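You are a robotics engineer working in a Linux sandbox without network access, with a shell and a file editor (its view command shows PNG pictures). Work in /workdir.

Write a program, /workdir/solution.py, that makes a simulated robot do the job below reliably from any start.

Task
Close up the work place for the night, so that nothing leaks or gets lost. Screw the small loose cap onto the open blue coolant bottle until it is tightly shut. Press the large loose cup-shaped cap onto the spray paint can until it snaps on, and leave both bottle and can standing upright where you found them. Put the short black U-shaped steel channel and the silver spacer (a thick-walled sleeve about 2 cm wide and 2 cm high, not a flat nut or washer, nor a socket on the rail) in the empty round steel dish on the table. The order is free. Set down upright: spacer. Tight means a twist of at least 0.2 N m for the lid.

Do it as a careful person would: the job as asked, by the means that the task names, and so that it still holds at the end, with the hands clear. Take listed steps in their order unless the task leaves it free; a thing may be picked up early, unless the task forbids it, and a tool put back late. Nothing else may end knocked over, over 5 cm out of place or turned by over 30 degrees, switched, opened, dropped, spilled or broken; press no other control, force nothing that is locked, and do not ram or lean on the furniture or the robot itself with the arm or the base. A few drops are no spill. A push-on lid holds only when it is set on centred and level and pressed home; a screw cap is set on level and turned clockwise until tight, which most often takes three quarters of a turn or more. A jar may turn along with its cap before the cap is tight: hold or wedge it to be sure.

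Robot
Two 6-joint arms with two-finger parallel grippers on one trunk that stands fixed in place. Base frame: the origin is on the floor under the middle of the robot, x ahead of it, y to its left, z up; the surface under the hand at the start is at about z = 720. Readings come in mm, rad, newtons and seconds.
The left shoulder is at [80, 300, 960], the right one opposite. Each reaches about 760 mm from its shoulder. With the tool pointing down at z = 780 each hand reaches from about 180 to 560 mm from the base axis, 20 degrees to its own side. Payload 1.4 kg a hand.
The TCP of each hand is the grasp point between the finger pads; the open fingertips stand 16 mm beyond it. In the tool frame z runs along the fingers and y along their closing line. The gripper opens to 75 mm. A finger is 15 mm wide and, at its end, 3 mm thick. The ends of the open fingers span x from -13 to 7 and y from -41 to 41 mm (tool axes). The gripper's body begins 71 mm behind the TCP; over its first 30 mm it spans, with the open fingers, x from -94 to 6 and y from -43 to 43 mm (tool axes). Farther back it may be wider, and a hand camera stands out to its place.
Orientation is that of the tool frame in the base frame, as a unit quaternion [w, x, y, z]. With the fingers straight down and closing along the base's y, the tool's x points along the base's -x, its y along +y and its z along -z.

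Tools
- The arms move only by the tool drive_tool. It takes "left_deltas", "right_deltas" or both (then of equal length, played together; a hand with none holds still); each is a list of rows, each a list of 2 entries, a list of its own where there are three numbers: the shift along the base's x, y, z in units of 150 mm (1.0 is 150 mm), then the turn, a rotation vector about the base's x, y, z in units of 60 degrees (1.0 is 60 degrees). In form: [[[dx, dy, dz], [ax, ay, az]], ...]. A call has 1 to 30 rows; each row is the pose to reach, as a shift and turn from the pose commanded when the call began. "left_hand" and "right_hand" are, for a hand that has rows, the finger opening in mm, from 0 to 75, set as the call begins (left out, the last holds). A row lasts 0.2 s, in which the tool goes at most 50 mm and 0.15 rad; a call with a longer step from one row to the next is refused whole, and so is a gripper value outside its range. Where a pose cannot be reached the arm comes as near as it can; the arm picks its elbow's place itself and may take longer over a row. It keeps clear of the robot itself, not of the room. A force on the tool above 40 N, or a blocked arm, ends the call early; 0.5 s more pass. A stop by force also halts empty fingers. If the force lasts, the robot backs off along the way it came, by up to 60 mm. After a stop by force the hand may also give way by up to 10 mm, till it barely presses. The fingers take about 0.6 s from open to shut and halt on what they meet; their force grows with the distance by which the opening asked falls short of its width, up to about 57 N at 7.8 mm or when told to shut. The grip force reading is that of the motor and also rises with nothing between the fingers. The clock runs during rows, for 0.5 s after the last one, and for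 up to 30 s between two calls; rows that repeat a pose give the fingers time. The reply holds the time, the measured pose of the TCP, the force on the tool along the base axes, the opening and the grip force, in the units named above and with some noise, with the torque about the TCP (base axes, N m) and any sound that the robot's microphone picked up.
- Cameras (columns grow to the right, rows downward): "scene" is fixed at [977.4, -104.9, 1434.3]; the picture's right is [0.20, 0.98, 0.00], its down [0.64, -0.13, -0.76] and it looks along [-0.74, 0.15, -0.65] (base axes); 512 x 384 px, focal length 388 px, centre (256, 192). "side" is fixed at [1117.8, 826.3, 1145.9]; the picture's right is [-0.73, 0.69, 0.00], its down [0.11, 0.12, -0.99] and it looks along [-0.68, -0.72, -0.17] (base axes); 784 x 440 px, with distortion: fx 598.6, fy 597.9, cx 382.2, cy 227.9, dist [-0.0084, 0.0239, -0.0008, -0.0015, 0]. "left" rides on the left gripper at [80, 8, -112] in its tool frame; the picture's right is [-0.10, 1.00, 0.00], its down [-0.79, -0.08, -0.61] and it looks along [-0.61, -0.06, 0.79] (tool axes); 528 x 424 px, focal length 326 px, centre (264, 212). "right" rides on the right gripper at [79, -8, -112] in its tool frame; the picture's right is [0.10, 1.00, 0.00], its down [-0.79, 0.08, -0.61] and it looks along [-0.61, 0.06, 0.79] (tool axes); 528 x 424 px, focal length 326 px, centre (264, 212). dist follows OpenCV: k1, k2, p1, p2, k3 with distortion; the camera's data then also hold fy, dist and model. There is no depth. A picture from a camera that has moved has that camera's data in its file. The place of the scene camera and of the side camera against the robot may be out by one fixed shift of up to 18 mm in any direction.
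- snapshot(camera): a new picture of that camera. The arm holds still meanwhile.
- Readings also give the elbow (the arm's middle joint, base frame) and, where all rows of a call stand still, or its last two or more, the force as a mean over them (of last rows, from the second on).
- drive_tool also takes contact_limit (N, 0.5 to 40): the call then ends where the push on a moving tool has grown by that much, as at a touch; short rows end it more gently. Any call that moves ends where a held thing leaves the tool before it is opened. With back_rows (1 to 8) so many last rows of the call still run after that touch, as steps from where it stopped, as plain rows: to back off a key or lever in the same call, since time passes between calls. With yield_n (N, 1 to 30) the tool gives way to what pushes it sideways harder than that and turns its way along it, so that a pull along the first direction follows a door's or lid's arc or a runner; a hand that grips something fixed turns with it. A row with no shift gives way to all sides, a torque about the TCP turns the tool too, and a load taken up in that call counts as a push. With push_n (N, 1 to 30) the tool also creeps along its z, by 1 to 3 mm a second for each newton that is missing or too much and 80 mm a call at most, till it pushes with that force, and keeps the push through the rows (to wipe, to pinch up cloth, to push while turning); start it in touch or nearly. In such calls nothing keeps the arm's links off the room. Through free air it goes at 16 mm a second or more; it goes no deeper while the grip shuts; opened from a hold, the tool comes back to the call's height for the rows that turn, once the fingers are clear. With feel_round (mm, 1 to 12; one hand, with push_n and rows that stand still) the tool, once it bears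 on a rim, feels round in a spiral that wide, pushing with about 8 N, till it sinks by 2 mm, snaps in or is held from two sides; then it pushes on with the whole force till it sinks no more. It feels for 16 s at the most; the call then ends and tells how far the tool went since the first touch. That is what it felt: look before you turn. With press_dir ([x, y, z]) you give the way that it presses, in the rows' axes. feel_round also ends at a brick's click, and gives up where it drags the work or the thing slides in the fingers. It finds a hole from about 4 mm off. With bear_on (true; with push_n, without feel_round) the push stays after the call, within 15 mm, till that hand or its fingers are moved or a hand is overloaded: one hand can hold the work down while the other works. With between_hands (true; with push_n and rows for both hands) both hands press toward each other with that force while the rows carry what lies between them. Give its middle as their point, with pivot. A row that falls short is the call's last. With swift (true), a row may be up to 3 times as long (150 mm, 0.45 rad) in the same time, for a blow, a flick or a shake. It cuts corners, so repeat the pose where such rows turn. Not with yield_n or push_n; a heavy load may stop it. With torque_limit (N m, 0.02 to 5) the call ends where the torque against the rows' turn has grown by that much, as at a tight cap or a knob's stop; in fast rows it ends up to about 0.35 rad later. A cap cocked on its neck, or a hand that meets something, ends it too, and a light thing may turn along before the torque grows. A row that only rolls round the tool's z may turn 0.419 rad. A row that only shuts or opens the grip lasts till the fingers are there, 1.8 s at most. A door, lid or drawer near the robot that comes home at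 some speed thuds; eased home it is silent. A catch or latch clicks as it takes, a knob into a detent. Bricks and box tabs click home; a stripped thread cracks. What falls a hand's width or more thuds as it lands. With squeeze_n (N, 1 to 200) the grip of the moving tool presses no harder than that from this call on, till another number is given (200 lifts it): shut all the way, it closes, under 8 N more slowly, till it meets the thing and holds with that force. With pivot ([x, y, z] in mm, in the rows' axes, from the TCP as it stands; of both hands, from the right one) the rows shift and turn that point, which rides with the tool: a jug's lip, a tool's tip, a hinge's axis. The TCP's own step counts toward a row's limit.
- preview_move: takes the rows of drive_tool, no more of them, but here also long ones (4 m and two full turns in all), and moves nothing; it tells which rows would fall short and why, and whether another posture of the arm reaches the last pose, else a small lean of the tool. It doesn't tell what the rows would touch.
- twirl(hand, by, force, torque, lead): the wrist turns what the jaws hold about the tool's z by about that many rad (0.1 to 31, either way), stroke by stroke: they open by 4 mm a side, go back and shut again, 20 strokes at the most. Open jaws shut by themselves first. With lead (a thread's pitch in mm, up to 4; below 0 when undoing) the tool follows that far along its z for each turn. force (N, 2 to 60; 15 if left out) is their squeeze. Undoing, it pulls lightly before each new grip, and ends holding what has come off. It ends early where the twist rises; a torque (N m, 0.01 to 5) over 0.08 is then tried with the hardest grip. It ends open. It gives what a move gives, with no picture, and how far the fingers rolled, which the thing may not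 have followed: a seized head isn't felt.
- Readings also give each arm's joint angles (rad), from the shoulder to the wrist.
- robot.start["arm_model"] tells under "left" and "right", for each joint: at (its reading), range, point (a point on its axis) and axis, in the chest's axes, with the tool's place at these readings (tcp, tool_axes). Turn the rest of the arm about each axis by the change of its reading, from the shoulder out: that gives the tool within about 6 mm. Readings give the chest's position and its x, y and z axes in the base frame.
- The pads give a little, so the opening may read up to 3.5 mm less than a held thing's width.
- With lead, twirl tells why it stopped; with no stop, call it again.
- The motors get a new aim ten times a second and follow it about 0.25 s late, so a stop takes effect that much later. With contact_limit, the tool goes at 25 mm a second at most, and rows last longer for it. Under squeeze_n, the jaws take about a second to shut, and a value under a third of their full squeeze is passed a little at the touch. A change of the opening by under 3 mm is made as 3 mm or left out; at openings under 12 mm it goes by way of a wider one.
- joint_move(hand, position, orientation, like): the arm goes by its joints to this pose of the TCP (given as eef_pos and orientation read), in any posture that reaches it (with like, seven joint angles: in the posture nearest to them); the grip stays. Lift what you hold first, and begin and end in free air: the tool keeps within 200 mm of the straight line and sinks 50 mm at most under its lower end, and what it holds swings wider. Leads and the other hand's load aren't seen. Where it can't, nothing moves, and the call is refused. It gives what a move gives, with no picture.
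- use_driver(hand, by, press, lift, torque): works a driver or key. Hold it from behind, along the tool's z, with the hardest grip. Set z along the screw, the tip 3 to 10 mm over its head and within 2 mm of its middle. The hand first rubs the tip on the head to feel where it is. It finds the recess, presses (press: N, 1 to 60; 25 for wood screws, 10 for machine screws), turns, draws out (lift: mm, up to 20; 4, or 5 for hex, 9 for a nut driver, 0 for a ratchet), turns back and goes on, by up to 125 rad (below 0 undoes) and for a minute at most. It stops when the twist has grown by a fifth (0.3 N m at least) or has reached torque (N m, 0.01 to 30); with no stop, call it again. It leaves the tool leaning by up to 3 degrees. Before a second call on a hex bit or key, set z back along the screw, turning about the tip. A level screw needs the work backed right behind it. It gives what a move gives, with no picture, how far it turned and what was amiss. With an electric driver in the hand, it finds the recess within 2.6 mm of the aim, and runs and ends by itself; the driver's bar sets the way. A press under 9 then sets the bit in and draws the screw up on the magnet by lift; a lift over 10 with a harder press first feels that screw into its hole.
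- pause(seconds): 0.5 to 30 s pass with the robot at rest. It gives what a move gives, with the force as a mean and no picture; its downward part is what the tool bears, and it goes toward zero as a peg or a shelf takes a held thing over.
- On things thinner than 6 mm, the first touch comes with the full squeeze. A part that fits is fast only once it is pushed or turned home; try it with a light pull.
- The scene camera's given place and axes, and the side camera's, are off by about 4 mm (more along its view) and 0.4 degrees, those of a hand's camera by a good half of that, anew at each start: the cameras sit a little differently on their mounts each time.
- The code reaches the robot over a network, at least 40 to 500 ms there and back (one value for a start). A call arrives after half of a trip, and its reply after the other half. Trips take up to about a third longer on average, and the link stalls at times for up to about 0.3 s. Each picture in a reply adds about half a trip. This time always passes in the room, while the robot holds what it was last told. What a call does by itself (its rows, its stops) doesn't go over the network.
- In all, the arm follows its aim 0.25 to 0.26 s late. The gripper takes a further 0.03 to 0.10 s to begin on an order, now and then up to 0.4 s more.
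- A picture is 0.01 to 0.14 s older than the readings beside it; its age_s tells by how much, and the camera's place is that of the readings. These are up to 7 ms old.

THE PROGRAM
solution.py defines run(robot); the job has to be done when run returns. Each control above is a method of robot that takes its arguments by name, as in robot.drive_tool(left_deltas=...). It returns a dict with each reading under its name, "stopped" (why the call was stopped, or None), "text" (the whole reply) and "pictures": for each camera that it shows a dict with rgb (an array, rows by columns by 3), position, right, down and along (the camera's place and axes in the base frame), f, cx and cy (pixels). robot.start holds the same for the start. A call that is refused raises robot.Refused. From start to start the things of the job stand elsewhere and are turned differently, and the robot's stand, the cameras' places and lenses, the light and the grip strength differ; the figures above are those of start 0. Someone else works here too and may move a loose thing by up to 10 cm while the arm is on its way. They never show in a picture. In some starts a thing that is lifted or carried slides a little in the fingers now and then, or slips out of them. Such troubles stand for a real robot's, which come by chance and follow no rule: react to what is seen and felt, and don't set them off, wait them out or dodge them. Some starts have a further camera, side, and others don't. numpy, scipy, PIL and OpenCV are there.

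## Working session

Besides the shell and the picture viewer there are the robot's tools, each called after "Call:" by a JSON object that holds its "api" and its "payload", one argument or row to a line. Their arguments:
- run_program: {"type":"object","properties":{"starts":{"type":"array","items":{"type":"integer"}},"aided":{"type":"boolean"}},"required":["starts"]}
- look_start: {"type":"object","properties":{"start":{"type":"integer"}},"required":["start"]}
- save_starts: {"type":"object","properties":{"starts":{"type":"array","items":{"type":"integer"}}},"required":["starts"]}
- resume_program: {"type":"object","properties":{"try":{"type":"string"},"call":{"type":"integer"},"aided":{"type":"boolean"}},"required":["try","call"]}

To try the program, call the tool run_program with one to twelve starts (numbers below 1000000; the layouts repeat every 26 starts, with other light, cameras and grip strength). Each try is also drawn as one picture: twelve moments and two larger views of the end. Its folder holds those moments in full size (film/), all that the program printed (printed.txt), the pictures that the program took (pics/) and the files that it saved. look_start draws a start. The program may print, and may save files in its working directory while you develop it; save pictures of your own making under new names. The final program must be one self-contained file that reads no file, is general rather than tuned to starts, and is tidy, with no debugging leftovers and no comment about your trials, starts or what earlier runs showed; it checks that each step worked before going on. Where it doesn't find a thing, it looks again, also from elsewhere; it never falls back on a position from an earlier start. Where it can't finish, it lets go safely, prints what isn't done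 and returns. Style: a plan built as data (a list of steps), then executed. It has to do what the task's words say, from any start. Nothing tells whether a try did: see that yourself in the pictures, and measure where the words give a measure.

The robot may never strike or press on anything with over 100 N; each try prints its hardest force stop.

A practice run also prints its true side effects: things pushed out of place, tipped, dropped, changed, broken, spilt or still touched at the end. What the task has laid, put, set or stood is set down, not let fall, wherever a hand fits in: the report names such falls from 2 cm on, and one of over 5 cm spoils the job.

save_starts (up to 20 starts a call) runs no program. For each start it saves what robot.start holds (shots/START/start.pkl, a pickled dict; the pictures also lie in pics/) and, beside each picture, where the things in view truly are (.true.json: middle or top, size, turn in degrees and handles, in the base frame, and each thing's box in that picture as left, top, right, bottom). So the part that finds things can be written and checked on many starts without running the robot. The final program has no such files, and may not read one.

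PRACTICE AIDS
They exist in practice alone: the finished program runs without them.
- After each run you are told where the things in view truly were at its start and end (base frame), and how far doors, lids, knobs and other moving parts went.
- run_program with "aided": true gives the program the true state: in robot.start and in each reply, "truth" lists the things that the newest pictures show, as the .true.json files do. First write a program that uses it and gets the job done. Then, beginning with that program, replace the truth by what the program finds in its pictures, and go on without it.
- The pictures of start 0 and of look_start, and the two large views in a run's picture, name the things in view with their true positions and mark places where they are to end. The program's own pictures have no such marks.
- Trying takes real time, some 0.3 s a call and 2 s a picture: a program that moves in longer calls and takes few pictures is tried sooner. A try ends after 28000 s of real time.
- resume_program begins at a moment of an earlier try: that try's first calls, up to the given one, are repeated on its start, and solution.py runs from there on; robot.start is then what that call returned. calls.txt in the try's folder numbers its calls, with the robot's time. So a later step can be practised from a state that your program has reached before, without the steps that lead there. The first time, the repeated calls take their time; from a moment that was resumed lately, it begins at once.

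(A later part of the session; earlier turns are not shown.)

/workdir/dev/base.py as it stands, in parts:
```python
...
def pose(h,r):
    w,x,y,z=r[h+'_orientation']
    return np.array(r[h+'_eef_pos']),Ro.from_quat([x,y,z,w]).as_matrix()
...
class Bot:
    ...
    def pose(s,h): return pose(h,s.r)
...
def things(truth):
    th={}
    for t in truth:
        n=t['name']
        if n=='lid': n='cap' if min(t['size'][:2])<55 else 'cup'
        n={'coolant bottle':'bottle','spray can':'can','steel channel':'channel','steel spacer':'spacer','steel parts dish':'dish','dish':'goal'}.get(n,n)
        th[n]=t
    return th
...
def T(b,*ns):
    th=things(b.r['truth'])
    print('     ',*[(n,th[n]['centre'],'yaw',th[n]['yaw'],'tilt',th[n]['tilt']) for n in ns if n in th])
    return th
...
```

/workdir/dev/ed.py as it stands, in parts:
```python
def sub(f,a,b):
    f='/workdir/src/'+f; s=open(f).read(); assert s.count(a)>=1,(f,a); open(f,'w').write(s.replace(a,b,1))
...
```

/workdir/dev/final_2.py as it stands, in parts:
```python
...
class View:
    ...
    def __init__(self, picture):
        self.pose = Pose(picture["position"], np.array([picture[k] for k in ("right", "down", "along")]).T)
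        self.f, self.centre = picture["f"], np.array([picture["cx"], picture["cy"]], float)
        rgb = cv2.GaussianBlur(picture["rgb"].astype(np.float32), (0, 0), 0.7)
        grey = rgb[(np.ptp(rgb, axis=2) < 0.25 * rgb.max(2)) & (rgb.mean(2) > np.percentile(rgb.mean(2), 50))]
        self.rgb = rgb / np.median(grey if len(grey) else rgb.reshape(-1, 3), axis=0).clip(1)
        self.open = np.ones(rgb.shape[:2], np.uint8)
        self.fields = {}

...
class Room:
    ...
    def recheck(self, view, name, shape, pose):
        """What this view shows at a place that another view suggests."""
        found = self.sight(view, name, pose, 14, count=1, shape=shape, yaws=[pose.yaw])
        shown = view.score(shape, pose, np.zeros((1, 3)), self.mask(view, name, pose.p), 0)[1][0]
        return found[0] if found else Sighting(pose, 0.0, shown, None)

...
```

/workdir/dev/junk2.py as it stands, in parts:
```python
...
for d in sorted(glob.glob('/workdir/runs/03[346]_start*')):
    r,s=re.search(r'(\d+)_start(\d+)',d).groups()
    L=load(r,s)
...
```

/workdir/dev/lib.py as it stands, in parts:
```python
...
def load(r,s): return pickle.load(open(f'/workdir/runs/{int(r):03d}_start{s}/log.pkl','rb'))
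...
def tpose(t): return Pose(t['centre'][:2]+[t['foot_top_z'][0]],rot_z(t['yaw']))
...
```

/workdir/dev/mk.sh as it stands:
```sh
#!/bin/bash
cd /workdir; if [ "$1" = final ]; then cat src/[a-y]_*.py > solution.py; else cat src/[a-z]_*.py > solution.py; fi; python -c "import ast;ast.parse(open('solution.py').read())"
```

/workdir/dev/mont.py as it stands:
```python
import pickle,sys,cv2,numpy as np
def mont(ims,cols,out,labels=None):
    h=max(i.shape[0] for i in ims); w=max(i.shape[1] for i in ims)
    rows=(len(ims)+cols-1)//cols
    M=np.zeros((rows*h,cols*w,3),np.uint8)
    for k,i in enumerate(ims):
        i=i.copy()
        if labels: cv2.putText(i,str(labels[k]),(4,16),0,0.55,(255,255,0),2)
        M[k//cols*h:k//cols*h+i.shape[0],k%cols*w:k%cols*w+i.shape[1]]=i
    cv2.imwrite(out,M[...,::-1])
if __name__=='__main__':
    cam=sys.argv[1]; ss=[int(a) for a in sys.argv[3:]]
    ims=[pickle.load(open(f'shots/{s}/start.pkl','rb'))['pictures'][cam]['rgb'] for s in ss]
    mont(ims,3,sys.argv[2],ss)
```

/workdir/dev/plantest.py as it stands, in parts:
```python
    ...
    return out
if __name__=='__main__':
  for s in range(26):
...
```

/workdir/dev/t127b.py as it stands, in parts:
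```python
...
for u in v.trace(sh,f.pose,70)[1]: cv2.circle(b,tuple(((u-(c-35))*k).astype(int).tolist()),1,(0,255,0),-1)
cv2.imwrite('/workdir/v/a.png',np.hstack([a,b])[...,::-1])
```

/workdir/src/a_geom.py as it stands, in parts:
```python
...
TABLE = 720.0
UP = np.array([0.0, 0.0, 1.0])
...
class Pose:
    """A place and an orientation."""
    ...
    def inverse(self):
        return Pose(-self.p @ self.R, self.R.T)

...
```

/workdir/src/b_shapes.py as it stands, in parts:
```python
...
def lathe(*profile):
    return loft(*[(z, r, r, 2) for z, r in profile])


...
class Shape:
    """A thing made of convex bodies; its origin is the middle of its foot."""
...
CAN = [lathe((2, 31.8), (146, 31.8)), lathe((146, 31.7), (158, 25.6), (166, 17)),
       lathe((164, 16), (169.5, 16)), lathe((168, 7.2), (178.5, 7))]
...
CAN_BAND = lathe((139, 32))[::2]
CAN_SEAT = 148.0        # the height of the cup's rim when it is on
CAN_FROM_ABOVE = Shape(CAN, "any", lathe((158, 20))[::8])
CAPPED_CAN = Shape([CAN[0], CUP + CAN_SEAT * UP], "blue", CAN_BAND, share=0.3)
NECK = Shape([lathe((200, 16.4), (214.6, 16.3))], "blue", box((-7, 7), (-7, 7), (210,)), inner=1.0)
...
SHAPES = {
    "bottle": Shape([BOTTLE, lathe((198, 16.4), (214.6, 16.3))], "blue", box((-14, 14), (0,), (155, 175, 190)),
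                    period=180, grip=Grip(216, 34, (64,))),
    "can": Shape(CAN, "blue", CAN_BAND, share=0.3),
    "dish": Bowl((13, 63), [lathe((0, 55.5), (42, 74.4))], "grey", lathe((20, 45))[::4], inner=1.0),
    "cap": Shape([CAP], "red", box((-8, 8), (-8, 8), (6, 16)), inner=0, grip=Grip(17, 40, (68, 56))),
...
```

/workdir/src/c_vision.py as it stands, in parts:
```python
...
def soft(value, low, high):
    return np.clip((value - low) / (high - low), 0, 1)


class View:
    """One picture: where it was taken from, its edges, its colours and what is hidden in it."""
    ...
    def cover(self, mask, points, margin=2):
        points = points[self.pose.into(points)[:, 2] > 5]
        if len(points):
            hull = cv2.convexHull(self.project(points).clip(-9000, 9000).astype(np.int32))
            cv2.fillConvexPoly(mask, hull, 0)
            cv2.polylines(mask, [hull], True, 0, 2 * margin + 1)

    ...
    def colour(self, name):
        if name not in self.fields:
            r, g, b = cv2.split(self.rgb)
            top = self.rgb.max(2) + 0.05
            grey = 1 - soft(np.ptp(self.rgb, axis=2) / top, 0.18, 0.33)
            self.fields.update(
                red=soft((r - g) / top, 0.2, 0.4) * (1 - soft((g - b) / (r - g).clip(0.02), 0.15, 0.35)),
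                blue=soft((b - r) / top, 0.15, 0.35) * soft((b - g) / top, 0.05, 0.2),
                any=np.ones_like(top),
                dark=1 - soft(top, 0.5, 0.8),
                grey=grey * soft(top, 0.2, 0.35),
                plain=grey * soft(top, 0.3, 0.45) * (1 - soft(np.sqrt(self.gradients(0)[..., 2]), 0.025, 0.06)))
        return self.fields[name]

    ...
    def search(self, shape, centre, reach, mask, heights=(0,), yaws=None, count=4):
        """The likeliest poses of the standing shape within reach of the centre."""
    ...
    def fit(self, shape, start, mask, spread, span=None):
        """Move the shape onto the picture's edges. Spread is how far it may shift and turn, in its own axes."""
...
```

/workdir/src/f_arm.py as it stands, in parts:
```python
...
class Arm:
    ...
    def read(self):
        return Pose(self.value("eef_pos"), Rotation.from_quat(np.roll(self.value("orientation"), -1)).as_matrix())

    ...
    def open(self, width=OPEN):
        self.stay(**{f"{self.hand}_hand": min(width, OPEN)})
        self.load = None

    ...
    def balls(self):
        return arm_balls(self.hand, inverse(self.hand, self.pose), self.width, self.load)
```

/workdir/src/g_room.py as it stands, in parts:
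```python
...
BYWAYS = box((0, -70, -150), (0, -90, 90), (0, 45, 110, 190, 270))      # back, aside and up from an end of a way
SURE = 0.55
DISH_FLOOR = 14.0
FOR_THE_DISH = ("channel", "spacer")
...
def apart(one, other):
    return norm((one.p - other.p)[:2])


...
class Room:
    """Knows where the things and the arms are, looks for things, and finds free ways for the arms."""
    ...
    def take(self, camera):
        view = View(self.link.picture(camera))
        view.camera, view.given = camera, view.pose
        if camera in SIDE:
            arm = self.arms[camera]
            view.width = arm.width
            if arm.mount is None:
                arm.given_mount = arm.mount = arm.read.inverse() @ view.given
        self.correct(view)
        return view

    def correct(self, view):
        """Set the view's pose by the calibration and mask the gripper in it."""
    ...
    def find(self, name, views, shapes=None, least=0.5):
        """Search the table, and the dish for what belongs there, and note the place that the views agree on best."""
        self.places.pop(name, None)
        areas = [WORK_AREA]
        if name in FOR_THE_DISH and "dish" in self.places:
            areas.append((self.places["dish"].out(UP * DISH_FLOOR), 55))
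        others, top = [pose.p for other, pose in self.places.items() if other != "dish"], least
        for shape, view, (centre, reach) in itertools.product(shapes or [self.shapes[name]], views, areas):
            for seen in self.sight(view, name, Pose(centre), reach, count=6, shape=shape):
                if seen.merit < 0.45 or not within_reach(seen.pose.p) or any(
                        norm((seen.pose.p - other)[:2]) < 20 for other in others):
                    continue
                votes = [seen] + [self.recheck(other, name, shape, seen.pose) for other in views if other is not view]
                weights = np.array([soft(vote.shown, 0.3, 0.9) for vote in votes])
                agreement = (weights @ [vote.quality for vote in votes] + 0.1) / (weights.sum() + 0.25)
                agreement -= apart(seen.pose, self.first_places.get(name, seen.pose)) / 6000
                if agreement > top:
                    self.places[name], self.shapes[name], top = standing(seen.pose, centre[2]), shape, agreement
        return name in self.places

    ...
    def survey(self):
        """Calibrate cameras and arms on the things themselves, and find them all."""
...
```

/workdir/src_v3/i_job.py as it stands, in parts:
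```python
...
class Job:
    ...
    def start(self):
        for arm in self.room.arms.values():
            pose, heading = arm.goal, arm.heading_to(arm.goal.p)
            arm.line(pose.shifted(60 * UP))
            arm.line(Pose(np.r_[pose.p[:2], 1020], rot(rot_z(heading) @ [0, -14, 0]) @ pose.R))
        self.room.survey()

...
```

Call:
{"api": "save_starts", "payload": {
  "starts": [240,241,242,243,244,245,246,247,248,249,250,251,252,253,254,255,256,257,258,259]
}}

```text
shots/240: start.pkl, pics/000_scene.true.json, pics/000_right.true.json, pics/000_left.true.json, pics/000_side.true.json
shots/241: start.pkl, pics/000_scene.true.json, pics/000_right.true.json, pics/000_left.true.json, pics/000_side.true.json
shots/242: start.pkl, pics/000_scene.true.json, pics/000_right.true.json, pics/000_left.true.json, pics/000_side.true.json
shots/243: start.pkl, pics/000_scene.true.json, pics/000_right.true.json, pics/000_left.true.json, pics/000_side.true.json
shots/244: start.pkl, pics/000_scene.true.json, pics/000_right.true.json, pics/000_left.true.json, pics/000_side.true.json
shots/245: start.pkl, pics/000_scene.true.json, pics/000_right.true.json, pics/000_left.true.json, pics/000_side.true.json
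shots/246: start.pkl, pics/000_scene.true.json, pics/000_right.true.json, pics/000_left.true.json, pics/000_side.true.json
shots/247: start.pkl, pics/000_scene.true.json, pics/000_right.true.json, pics/000_left.true.json, pics/000_side.true.json
shots/248: start.pkl, pics/000_scene.true.json, pics/000_right.true.json, pics/000_left.true.json, pics/000_side.true.json
shots/249: start.pkl, pics/000_scene.true.json, pics/000_right.true.json, pics/000_left.true.json, pics/000_side.true.json
shots/250: start.pkl, pics/000_scene.true.json, pics/000_right.true.json, pics/000_left.true.json, pics/000_side.true.json
shots/251: start.pkl, pics/000_scene.true.json, pics/000_right.true.json, pics/000_left.true.json, pics/000_side.true.json
shots/252: start.pkl, pics/000_scene.true.json, pics/000_right.true.json, pics/000_left.true.json, pics/000_side.true.json
shots/253: start.pkl, pics/000_scene.true.json, pics/000_right.true.json, pics/000_left.true.json, pics/000_side.true.json
shots/254: start.pkl, pics/000_scene.true.json, pics/000_right.true.json, pics/000_left.true.json, pics/000_side.true.json
shots/255: start.pkl, pics/000_scene.true.json, pics/000_right.true.json, pics/000_left.true.json, pics/000_side.true.json
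shots/256: start.pkl, pics/000_scene.true.json, pics/000_right.true.json, pics/000_left.true.json, pics/000_side.true.json
shots/257: start.pkl, pics/000_scene.true.json, pics/000_right.true.json, pics/000_left.true.json, pics/000_side.true.json
shots/258: start.pkl, pics/000_scene.true.json, pics/000_right.true.json, pics/000_left.true.json, pics/000_side.true.json
shots/259: start.pkl, pics/000_scene.true.json, pics/000_right.true.json, pics/000_left.true.json, pics/000_side.true.json
```

```bash
cd /workdir; cat dev/base.py | head -50; ls shots/200 shots/200/pics
```

```text
import numpy as np, pickle, time
from scipy.spatial.transform import Rotation as Ro
np.set_printoptions(precision=2,suppress=True,linewidth=200)
R0=np.diag([-1.,1,-1]); SIDE={'left':1,'right':-1}
def rx(a): c,s=np.cos(a),np.sin(a); return np.array([[1,0,0],[0,c,-s],[0,s,c]])
def ry(a): c,s=np.cos(a),np.sin(a); return np.array([[c,0,s],[0,1,0],[-s,0,c]])
def rz(a): c,s=np.cos(a),np.sin(a); return np.array([[c,-s,0],[s,c,0],[0,0,1]])
D=np.pi/180
LO=np.array([-2.58,-1.535,0.035,-1.535,-1.535,-2.059]); HI=np.array([2.58,2.059,3.054,1.535,1.535,2.059])
FA=np.arctan2(60,245); L1=264; L2=np.hypot(60,245)
def fk(h,q):
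    th,a,b,c,ps,ro=q
    Rz=rz(th); al=FA-(a+b-np.pi/2); ph=a+b+c-np.pi
    j5=np.array([20+L1*np.sin(a)+L2*np.cos(al),0,L1*np.cos(a)+L2*np.sin(al)])
    W=Rz@(j5+ry(ph)@[0,0,-74])+[60,300*SIDE[h],960]
    R=Rz@ry(ph)@rx(ps)@rz(ro)@R0
    return W+R@[44,0,166.3],R
def ik(h,p,R):
    W=np.asarray(p,float)-R@[44,0,166.3]-[60,300*SIDE[h],960]
    th=np.arctan2(W[1],W[0]); M=rz(-th)@R@R0
    ps=-np.arcsin(np.clip(M[1,2],-1,1)); ph=np.arctan2(M[0,2],M[2,2]); ro=np.arctan2(M[1,0],M[1,1])
    x=np.hypot(W[0],W[1])-20+74*np.sin(ph); z=W[2]+74*np.cos(ph)
    d=np.hypot(x,z)
    if d>L1+L2-0.5 or d<60: return None
    a=np.arctan2(x,z)-np.arccos((L1**2+d*d-L2**2)/(2*L1*d))
    al=np.arctan2(z-L1*np.cos(a),x-L1*np.sin(a)); b=FA-al+np.pi/2-a
    return np.array([th,a,b,ph+np.pi-a-b,ps,ro])
def ok(q,m=0.04): return q is not None and (q>LO+m).all() and (q<HI-m).all()
def joints(h,r):
    q=r[h+'_joint angles']; s=SIDE[h]
    return np.array([-s*q[0],q[1],q[3],q[4],s*(q[5]-np.pi/2),s*q[6]])
def pose(h,r):
    w,x,y,z=r[h+'_orientation']
    return np.array(r[h+'_eef_pos']),Ro.from_quat([x,y,z,w]).as_matrix()
def ori(az,tilt,roll=0): return rz(az*D)@ry(-tilt*D)@rz(roll*D)@R0
def rv(R): return Ro.from_matrix(R).as_rotvec()
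def rm(v): return Ro.from_rotvec(v).as_matrix()
class Bot:
    def __init__(s,robot):
        s.robot=robot; s.r=robot.start; s.log=[]; s.trace=[]
        s.cmd={h:pose(h,s.r) for h in SIDE}
    def pose(s,h): return pose(h,s.r)
    def rows(s,h,poses,**kw):
        for i in range(0,len(poses),30):
            p0,R0_=s.cmd[h]; part=poses[i:i+30]
            rows=[[((p-p0)/150).tolist(),(rv(R@R0_.T)/(60*D)).tolist()] for p,R in part]
            s.r=s.robot.drive_tool(**{h+'_deltas':rows},**kw); s.cmd[h]=part[-1]
            if s.r['stopped']: print('STOP',s.r['stopped']); s.cmd[h]=s.pose(h); break
        s.trace.append((h,ik(h,*s.cmd[h]),joints(h,s.r),s.r[h+'_wrist_force'],s.r[h+'_torque'],s.r['stopped']))
        if 'heard' in s.r['text']: print([l for l in s.r['text'].split('\n') if 'heard' in l])
shots/200:
pics
start.pkl

shots/200/pics:
000_left.json
000_left.png
000_left.true.json
000_right.json
000_right.png
000_right.true.json
000_scene.json
000_scene.png
000_scene.true.json
000_side.json
000_side.png
000_side.true.json
```

```bash
cd /workdir/dev; sed -n '/^def things/,/^def /p' base.py | head -24; cat > gate.py <<'EOF'
from lib import *
import json,copy,os
rows=[]
for d in sorted(glob.glob('/workdir/shots/*'),key=lambda d:int(d.split('/')[-1])):
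    s=int(d.split('/')[-1]); st=pickle.load(open(d+'/start.pkl','rb')); T=things(json.load(open(d+'/pics/000_scene.true.json')))
    v=View(st['pictures']['scene'])
    for n,sh in SHAPES.items():
        if n not in T: continue
        g=copy.copy(sh); g.colour='any'; P=tpose(T[n]); P.p[2]=TABLE
        ss=[v.fit(g,p,v.open,[25,25,3,0,0,15 if sh.period else 0]) for p in v.search(g,P.p,22,v.open,yaws=[P.yaw],count=2)]
        if not ss: continue
        f=max(ss,key=lambda s:s.quality); q=v.fit(sh,f.pose,v.open,np.zeros(6)).quality
        rows.append((s,n,f.quality,f.shown,q,pk(f.pose) if 0 else (f.pose.p,f.pose.R),v.pose.p))
pickle.dump(rows,open('/tmp/gate.pkl','wb'))
for n in SHAPES:
    R=[r for r in rows if r[1]==n and r[2]>0.6 and r[3]>0.8]; R.sort(key=lambda r:r[4]/r[2])
    print(n,len(R),'of',sum(r[1]==n for r in rows),[(r[0],round(float(r[2]),2),round(float(r[4]),2)) for r in R[:7]])
C=np.array([r[6] for r in rows]); print(C.min(0),C.max(0))
EOF
time python gate.py
```

```text
def things(truth):
    th={}
    for t in truth:
        n=t['name']
        if n=='lid': n='cap' if min(t['size'][:2])<55 else 'cup'
        n={'coolant bottle':'bottle','spray can':'can','steel channel':'channel','steel spacer':'spacer','steel parts dish':'dish','dish':'goal'}.get(n,n)
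        th[n]=t
    return th
BAND=np.array([.4,1.1,-1.0,.7,.5,.45])*D
def settle(b,h,p=None,R=None,sync=True,amp=1.0,**kw):Traceback (most recent call last):
  File "/workdir/dev/gate.py", line 5, in <module>
    s=int(d.split('/')[-1]); st=pickle.load(open(d+'/start.pkl','rb')); T=things(json.load(open(d+'/pics/000_scene.true.json')))
                                                                          ~~~~~~^^^^^^^^^^^^^^^^^^^^^^^^^^^^^^^^^^^^^^^^^^^^^^^^
  File "/workdir/dev/base.py", line 75, in things
    n=t['name']
      ~^^^^^^^^
TypeError: string indices must be integers, not 'str'

real	0m0.513s
user	0m0.614s
sys	0m0.045s
```

```bash
cd /workdir/dev; python -c "
import json; j=json.load(open('/workdir/shots/200/pics/000_scene.true.json')); print({k:type(v).__name__ for k,v in j.items()})"; sed -i "s|T=things(json.load(open(d+'/pics/000_scene.true.json')))|T=things(next(v for v in json.load(open(d+'/pics/000_scene.true.json')).values() if isinstance(v,list)))|" gate.py; time python gate.py
```

```text
{'time_s': 'float', 'things': 'list'}
bottle 90 of 100 [(225, 0.81, 0.79), (212, 0.85, 0.83), (210, 0.89, 0.88), (37, 0.83, 0.82), (203, 0.82, 0.81), (29, 0.84, 0.84), (223, 0.87, 0.87)]
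can 97 of 100 [(210, 0.62, 0.31), (20, 0.75, 0.72), (207, 0.71, 0.69), (26, 0.71, 0.69), (25, 0.64, 0.63), (3, 0.75, 0.74), (5, 0.78, 0.77)]
dish 83 of 86 [(27, 0.67, 0.65), (208, 0.68, 0.68), (239, 0.74, 0.74), (219, 0.72, 0.71), (256, 0.71, 0.71), (226, 0.77, 0.77), (30, 0.66, 0.66)]
cap 67 of 80 [(231, 0.94, 0.94), (234, 0.9, 0.9), (34, 0.94, 0.94), (224, 0.91, 0.91), (1, 0.93, 0.93), (9, 0.97, 0.97), (223, 0.92, 0.92)]
cup 91 of 100 [(31, 0.69, 0.58), (206, 0.69, 0.59), (24, 0.66, 0.58), (4, 0.72, 0.66), (251, 0.66, 0.61), (32, 0.68, 0.65), (246, 0.74, 0.71)]
channel 98 of 100 [(258, 0.77, 0.75), (3, 0.75, 0.74), (227, 0.67, 0.66), (216, 0.72, 0.71), (255, 0.7, 0.69), (257, 0.64, 0.64), (8, 0.69, 0.69)]
spacer 64 of 100 [(6, 0.65, 0.65), (16, 0.71, 0.7), (13, 0.75, 0.75), (241, 0.65, 0.65), (207, 0.64, 0.63), (232, 0.71, 0.71), (33, 0.68, 0.68)]
[  85.5 -811.6 1329.4] [1383.3 1074.9 1892.2]
real	0m24.995s
user	0m24.771s
sys	0m0.328s
```

```bash
cd /workdir; python - <<'EOF'
import sys; sys.path.insert(0,'dev')
from ed import *
sub('c_vision.py','''                any=np.ones_like(top),
''','''                bluish=soft((b - r) / top, 0.08, 0.22) * soft((b - g) / top, 0.02, 0.12),
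                any=np.ones_like(top),
''')
sub('b_shapes.py','Shape(CAN, "blue", CAN_BAND, share=0.3)','Shape(CAN, "bluish", CAN_BAND, share=0.25)')
sub('b_shapes.py','CUP + CAN_SEAT * UP], "blue", CAN_BAND, share=0.3)','CUP + CAN_SEAT * UP], "bluish", CAN_BAND, share=0.25)')
sub('g_room.py','''                arm.given_mount = arm.mount = arm.read.inverse() @ view.given
''','''                arm.given_mount = arm.mount = arm.read.inverse() @ view.given
        else:
            for ball in np.vstack([arm.balls() for arm in self.arms.values()]):
                view.cover(view.open, ball[:3] + ball[3] * DISC @ view.pose.R.T, margin=0)
''')
sub('g_room.py','''SURE = 0.55
''','''DISC = lathe((0, 1))
SURE = 0.55
''')
sub('g_room.py','''                agreement -= apart(seen.pose, self.first_places.get(name, seen.pose)) / 6000
''','''                agreement = max(agreement, seen.merit - 0.25)       # one clear sighting is not outvoted
                agreement -= apart(seen.pose, self.first_places.get(name, seen.pose)) / 6000
''')
EOF
cat > dev/resurvey.py <<'EOF'
from lib import *
import re,types
def replay(L):
    rd={}
    def put(e):
        h=e['cam']; P=Pose(*e['read']); rd[h+'_eef_pos']=P.p; rd[h+'_orientation']=np.roll(Rotation.from_matrix(P.R).as_quat(),1); rd[h+'_width']=e['width']
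    put(L[0]); put(L[3])
    room=Room(types.SimpleNamespace(start=rd))
    def tour():
        vs=[]
        for e in L[:7]:
            if e['cam']!='scene': put(e)
            room.link.picture=lambda c,e=e: e['pic']; vs.append(room.take(e['cam']))
        room.vs=vs[-1:]+vs[:-1]; return room.vs
    room.tour=tour; room.survey(); return room
if __name__=='__main__':
    for pat in sys.argv[1:]:
      for d in sorted(glob.glob(f'/workdir/runs/{pat}')):
        r,s=re.search(r'(\d+)_start(\d+)',d).groups(); L=load(r,s); room=replay(L); T=L[6]['truth']
        err={n:round(float(apart(room.places[n],tpose(T[n])))) if n in room.places else 'MISSING' for n in SHAPES if n in T}
        bad={n:e for n,e in err.items() if e=='MISSING' or e>9}
        print(r,s,bad or 'ok',end=' | ',flush=True)
        if r=='047':
            v=room.vs[0]; im=L[6]['pic']['rgb'].copy(); im[v.open==0]=im[v.open==0]//2+[100,0,0]; cv2.imwrite('/workdir/v/a.png',im[...,::-1])
EOF
cd dev; python gate.py | sed -n 2p; (python resurvey.py '047*' '036*' '037*' '039*' > /tmp/a.txt &  python resurvey.py '034*' '035*' > /tmp/b.txt; wait); cat /tmp/a.txt /tmp/b.txt; python - <<'EOF'
from lib import *
L=load(39,112)
for e in L:
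    t=e['truth'].get('spacer')
    if t and t['tilt']>45: print(t); break
EOF
```

```text
can 97 of 100 [(210, 0.62, 0.44), (207, 0.71, 0.69), (26, 0.71, 0.69), (25, 0.64, 0.63), (3, 0.75, 0.74), (5, 0.78, 0.77), (12, 0.67, 0.67)]
047 127 ok | 036 52 ok | 036 54 ok | 036 55 ok | 036 57 ok | 036 59 ok | 036 60 ok | 036 64 ok | 036 71 ok | 037 78 ok | 037 85 ok | 037 90 ok | 039 112 ok | 034 12 ok | 034 15 ok | 034 16 ok | 034 17 ok | 034 18 ok | 034 19 ok | 034 20 ok | 034 21 ok | 034 22 ok | {'name': 'steel spacer', 'centre': [396.0, 74.0, 730.0], 'size': [20.0, 19.0, 20.0], 'yaw': -25.0, 'tilt': 90, 'foot_top_z': [720.0, 739.0]}Traceback (most recent call last):
  File "/workdir/dev/resurvey.py", line 19, in <module>
    r,s=re.search(r'(\d+)_start(\d+)',d).groups(); L=load(r,s); room=replay(L); T=L[6]['truth']
                                                                     ~~~~~~^^^
  File "/workdir/dev/resurvey.py", line 8, in replay
    room=Room(types.SimpleNamespace(start=rd))
  File "/workdir/src/g_room.py", line 36, in __init__
    self.arms = {hand: Arm(self.link, hand) for hand in SIDE}
                       ~~~^^^^^^^^^^^^^^^^^
  File "/workdir/src/f_arm.py", line 70, in __init__
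    self.command = self.read
                   ^^^^^^^^^
  File "/workdir/src/f_arm.py", line 81, in read
    return Pose(self.value("eef_pos"), Rotation.from_quat(np.roll(self.value("orientation"), -1)).as_matrix())
                ~~~~~~~~~~^^^^^^^^^^^
  File "/workdir/src/f_arm.py", line 77, in value
    return np.array(self.link.reading[f"{self.hand}_{name}"], float)
                    ~~~~~~~~~~~~~~~~~^^^^^^^^^^^^^^^^^^^^^^^
KeyError: 'right_eef_pos'
```

View /workdir/v/a.png

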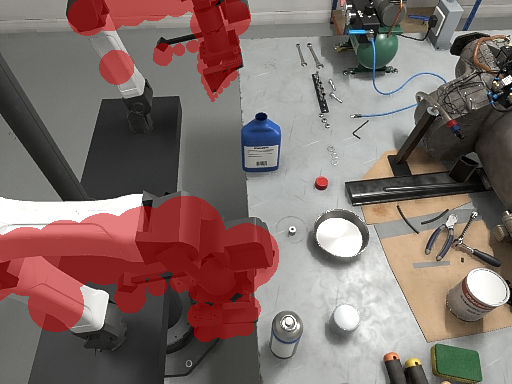

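```bash
cd /workdir/dev; cat > t127c.py <<'EOF'
import sys,json
import resurvey
from resurvey import *
L0=load(47,127); T=L0[6]['truth']
if len(sys.argv)>1:
    ns={}; exec(open('final_2.py').read(),ns); resurvey.Room=ns['Room']
def P(pic): return Pose(pic['position'],np.array([pic[k] for k in ('right','down','along')]).T)
mount={e['cam']:Pose(*e['read']).inverse()@P(e['pic']) for e in L0[:6]}
L=[]
for f in sorted(glob.glob('/workdir/runs/046_start127/pics/*.png'))[4:11]:
    pic=json.load(open(f[:-3]+'json')); pic['rgb']=cv2.imread(f)[...,::-1].copy(); cam=f.split('_')[-1][:-4]
    for k in ('position','right','down','along'): pic[k]=np.array(pic[k],float)
    R=P(pic)@mount[cam].inverse() if cam!='scene' else P(pic)
    L.append(dict(cam=cam,pic=pic,read=(R.p,R.R),width=75.))
room=replay(L)
print({n:round(float(apart(room.places[n],tpose(T[n])))) if n in room.places else 'MISSING' for n in SHAPES if n in T})
for v in room.vs:
    s=room.recheck(v,'can',room.shapes['can'],tpose(T['can'])); print(v.camera,round(s.quality,2),round(s.shown,2),end='; ')
print()
EOF
(python t127c.py old > /tmp/a.txt 2>&1 & python t127c.py > /tmp/b.txt 2>&1; wait); echo OLD; tail -3 /tmp/a.txt; echo NEW; tail -3 /tmp/b.txt; cd ..; grep -h "SLIP spacer" -A0 runs/0*/out.txt | cut -c1-120; grep -l "SLIP spacer" runs/0*/out.txt
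```

```text
OLD
{'bottle': 6, 'can': 'MISSING', 'dish': 2, 'cap': 3, 'cup': 2, 'channel': 2, 'spacer': 2}
scene 0.0 1.0; left 0.0 0.0; left 0.8 0.46; left 0.0 0.0; right 0.0 0.22; right 0.0 0.2; right 0.68 1.0; 
NEW
{'bottle': 4, 'can': 2, 'dish': 2, 'cap': 2, 'cup': 2, 'channel': 1, 'spacer': 1}
scene 0.84 1.0; left 0.0 0.0; left 0.81 0.46; left 0.0 0.0; right 0.0 0.22; right 0.63 0.18; right 0.67 1.0; 
131s#62 SLIP spacer at [456.2  83.2 793.4] T[417 125 717] y-110 t90 [20.0, 19.0, 20.0]
--
120s#57 SLIP spacer at [402.8 136.4 752.3] T[399 134 720] y37 t0 [20.0, 19.0, 20.0]
--
240s#95 SLIP spacer at [462.  -44.4 774.9] T[457 -20 716] y-160 t90 [20.0, 19.0, 20.0]
--
145s#62 SLIP spacer at [382.   16.3 750.3] T[382  23 720] y140 t0 [20.0, 19.0, 20.0]
--
207s#95 SLIP spacer at [431.4  92.  774.5] T[396  74 720] y-25 t90 [20.0, 19.0, 20.0]
runs/031_start4/out.txt
runs/033_start13/out.txt
runs/034_start19/out.txt
runs/036_start59/out.txt
runs/039_start112/out.txt
```

```bash
cd /workdir/dev; cat > ends.py <<'EOF'
from lib import *
for r,s,drop in ((34,19,(462,-44.4)),(39,112,(431.4,92))):
    L=load(r,s); i0=next(i for i,e in enumerate(L) if e['truth'].get('spacer',{}).get('tilt',0)>45)
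    seq=[(i,e) for i,e in enumerate(L) if i>i0 and any(n=='spacer' for n,_ in e['loads'].values())]
    (i,a),(j,b)=seq[:2]; lie=L[i-1]['truth']['spacer']
    top=Pose(*a['tool']).R@b['loads'][b['cam']][1][1][:,2]
    d=np.subtract(lie['centre'][:2],drop)
    end=L[-1]['truth']['spacer']
    print(r,s,'lying',lie['centre'],lie['yaw'],'chosen top',top.round(2),'travel',d,'axial',round(float(d@top[:2]),1),'end tilt',end['tilt'],[ (k,L[k]['truth']['spacer']['tilt']) for k in range(j,j+3)])
EOF
python ends.py
```

```text
Traceback (most recent call last):
  File "/workdir/dev/ends.py", line 6, in <module>
    top=Pose(*a['tool']).R@b['loads'][b['cam']][1][1][:,2]
        ~~~~^^^^^^^^^^^^
TypeError: lib.Pose() argument after * must be an iterable, not NoneType
```

```bash
cd /workdir/dev; sed -i "s/if i>i0 and any(n=='spacer' for n,_ in e\['loads'\].values())/if i>i0 and e['tag']=='load spacer'/" ends.py; python ends.py; grep -E "spacer" ../runs/034_start19/out.txt | sed -n '5,16p' | cut -c1-170
```

```text
34 19 lying [457.0, -20.0, 730.0] -160.0 chosen top [-0.4  0.9 -0. ] travel [-5.  24.4] axial 24.3 end tilt 180 [(43, 155), (44, 180), (45, 180)]
39 112 lying [396.0, 74.0, 730.0] -25.0 chosen top [-0.4 -0.9 -0. ] travel [-35.4 -18. ] axial 31.5 end tilt 0 [(43, 22), (44, 0), (45, 0)]
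234s#91   [29] load spacer pinch [-0.3 -0.3 18.4] tilt19.2 q0.82 w19.2 [391.1  53.6 746.5] T[391  59 748] y-148 t1
Trouble in trying to stand the spacer in the dish: stopped in row 8 (right hand): the held thing left the tool; the commanded pose is now the measured one.
240s#95 SLIP spacer at [462.  -44.4 774.9] T[457 -20 716] y-160 t90 [20.0, 19.0, 20.0]
268s#113 refound spacer [455.1 -20.6 720. ] 24 1 T[457 -20 716] y-160 t90
307s#117   [40] look l spacer  [455.5 -24.7 726.5] y19 q0.76 s1.00 T[457 -20 716] y-160 t90
316s#120   [41] look l spacer  [454.9 -26.4 727.6] y21 q0.72 s1.00 T[457 -20 716] y-160 t90
325s#122 at spacer left h-66 t35 l0 o50 [-0.4 -0.2  0.4] T[457 -20 716] y-160 t90
330s#126   [42] load spacer pinch [-0.3 -0.8 17.1] tilt33.3 q0.74 w19.2 [450.7 -22.4 772.6] T[453 -16 759] y-155 t91
342s#129   [43] load spacer pinch [-0.4 -6.9  8.6] tilt-53.4 q0.70 w19.2 [436.7 -19.9 740.4] T[436 -18 729] y-6 t155
356s#134 let go spacerT[444 -14 720] y-1 t180
356s#135   [44] look l spacer  [440.5 -18.7 724.2] y0 q0.77 s1.00 T[444 -14 720] y-1 t180
366s#139   [45] look l spacer  [442.5 -21.3 728.8] y0 q0.88 s1.00 T[444 -14 720] y-1 t180
```

```bash
cd /workdir; dev/mk.sh final; awk 'length>120' solution.py; cp solution.py dev/final_3.py; md5sum solution.py
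```

```text
6b9c47c6a618dba86ad7ab5e21dd1224  solution.py
```

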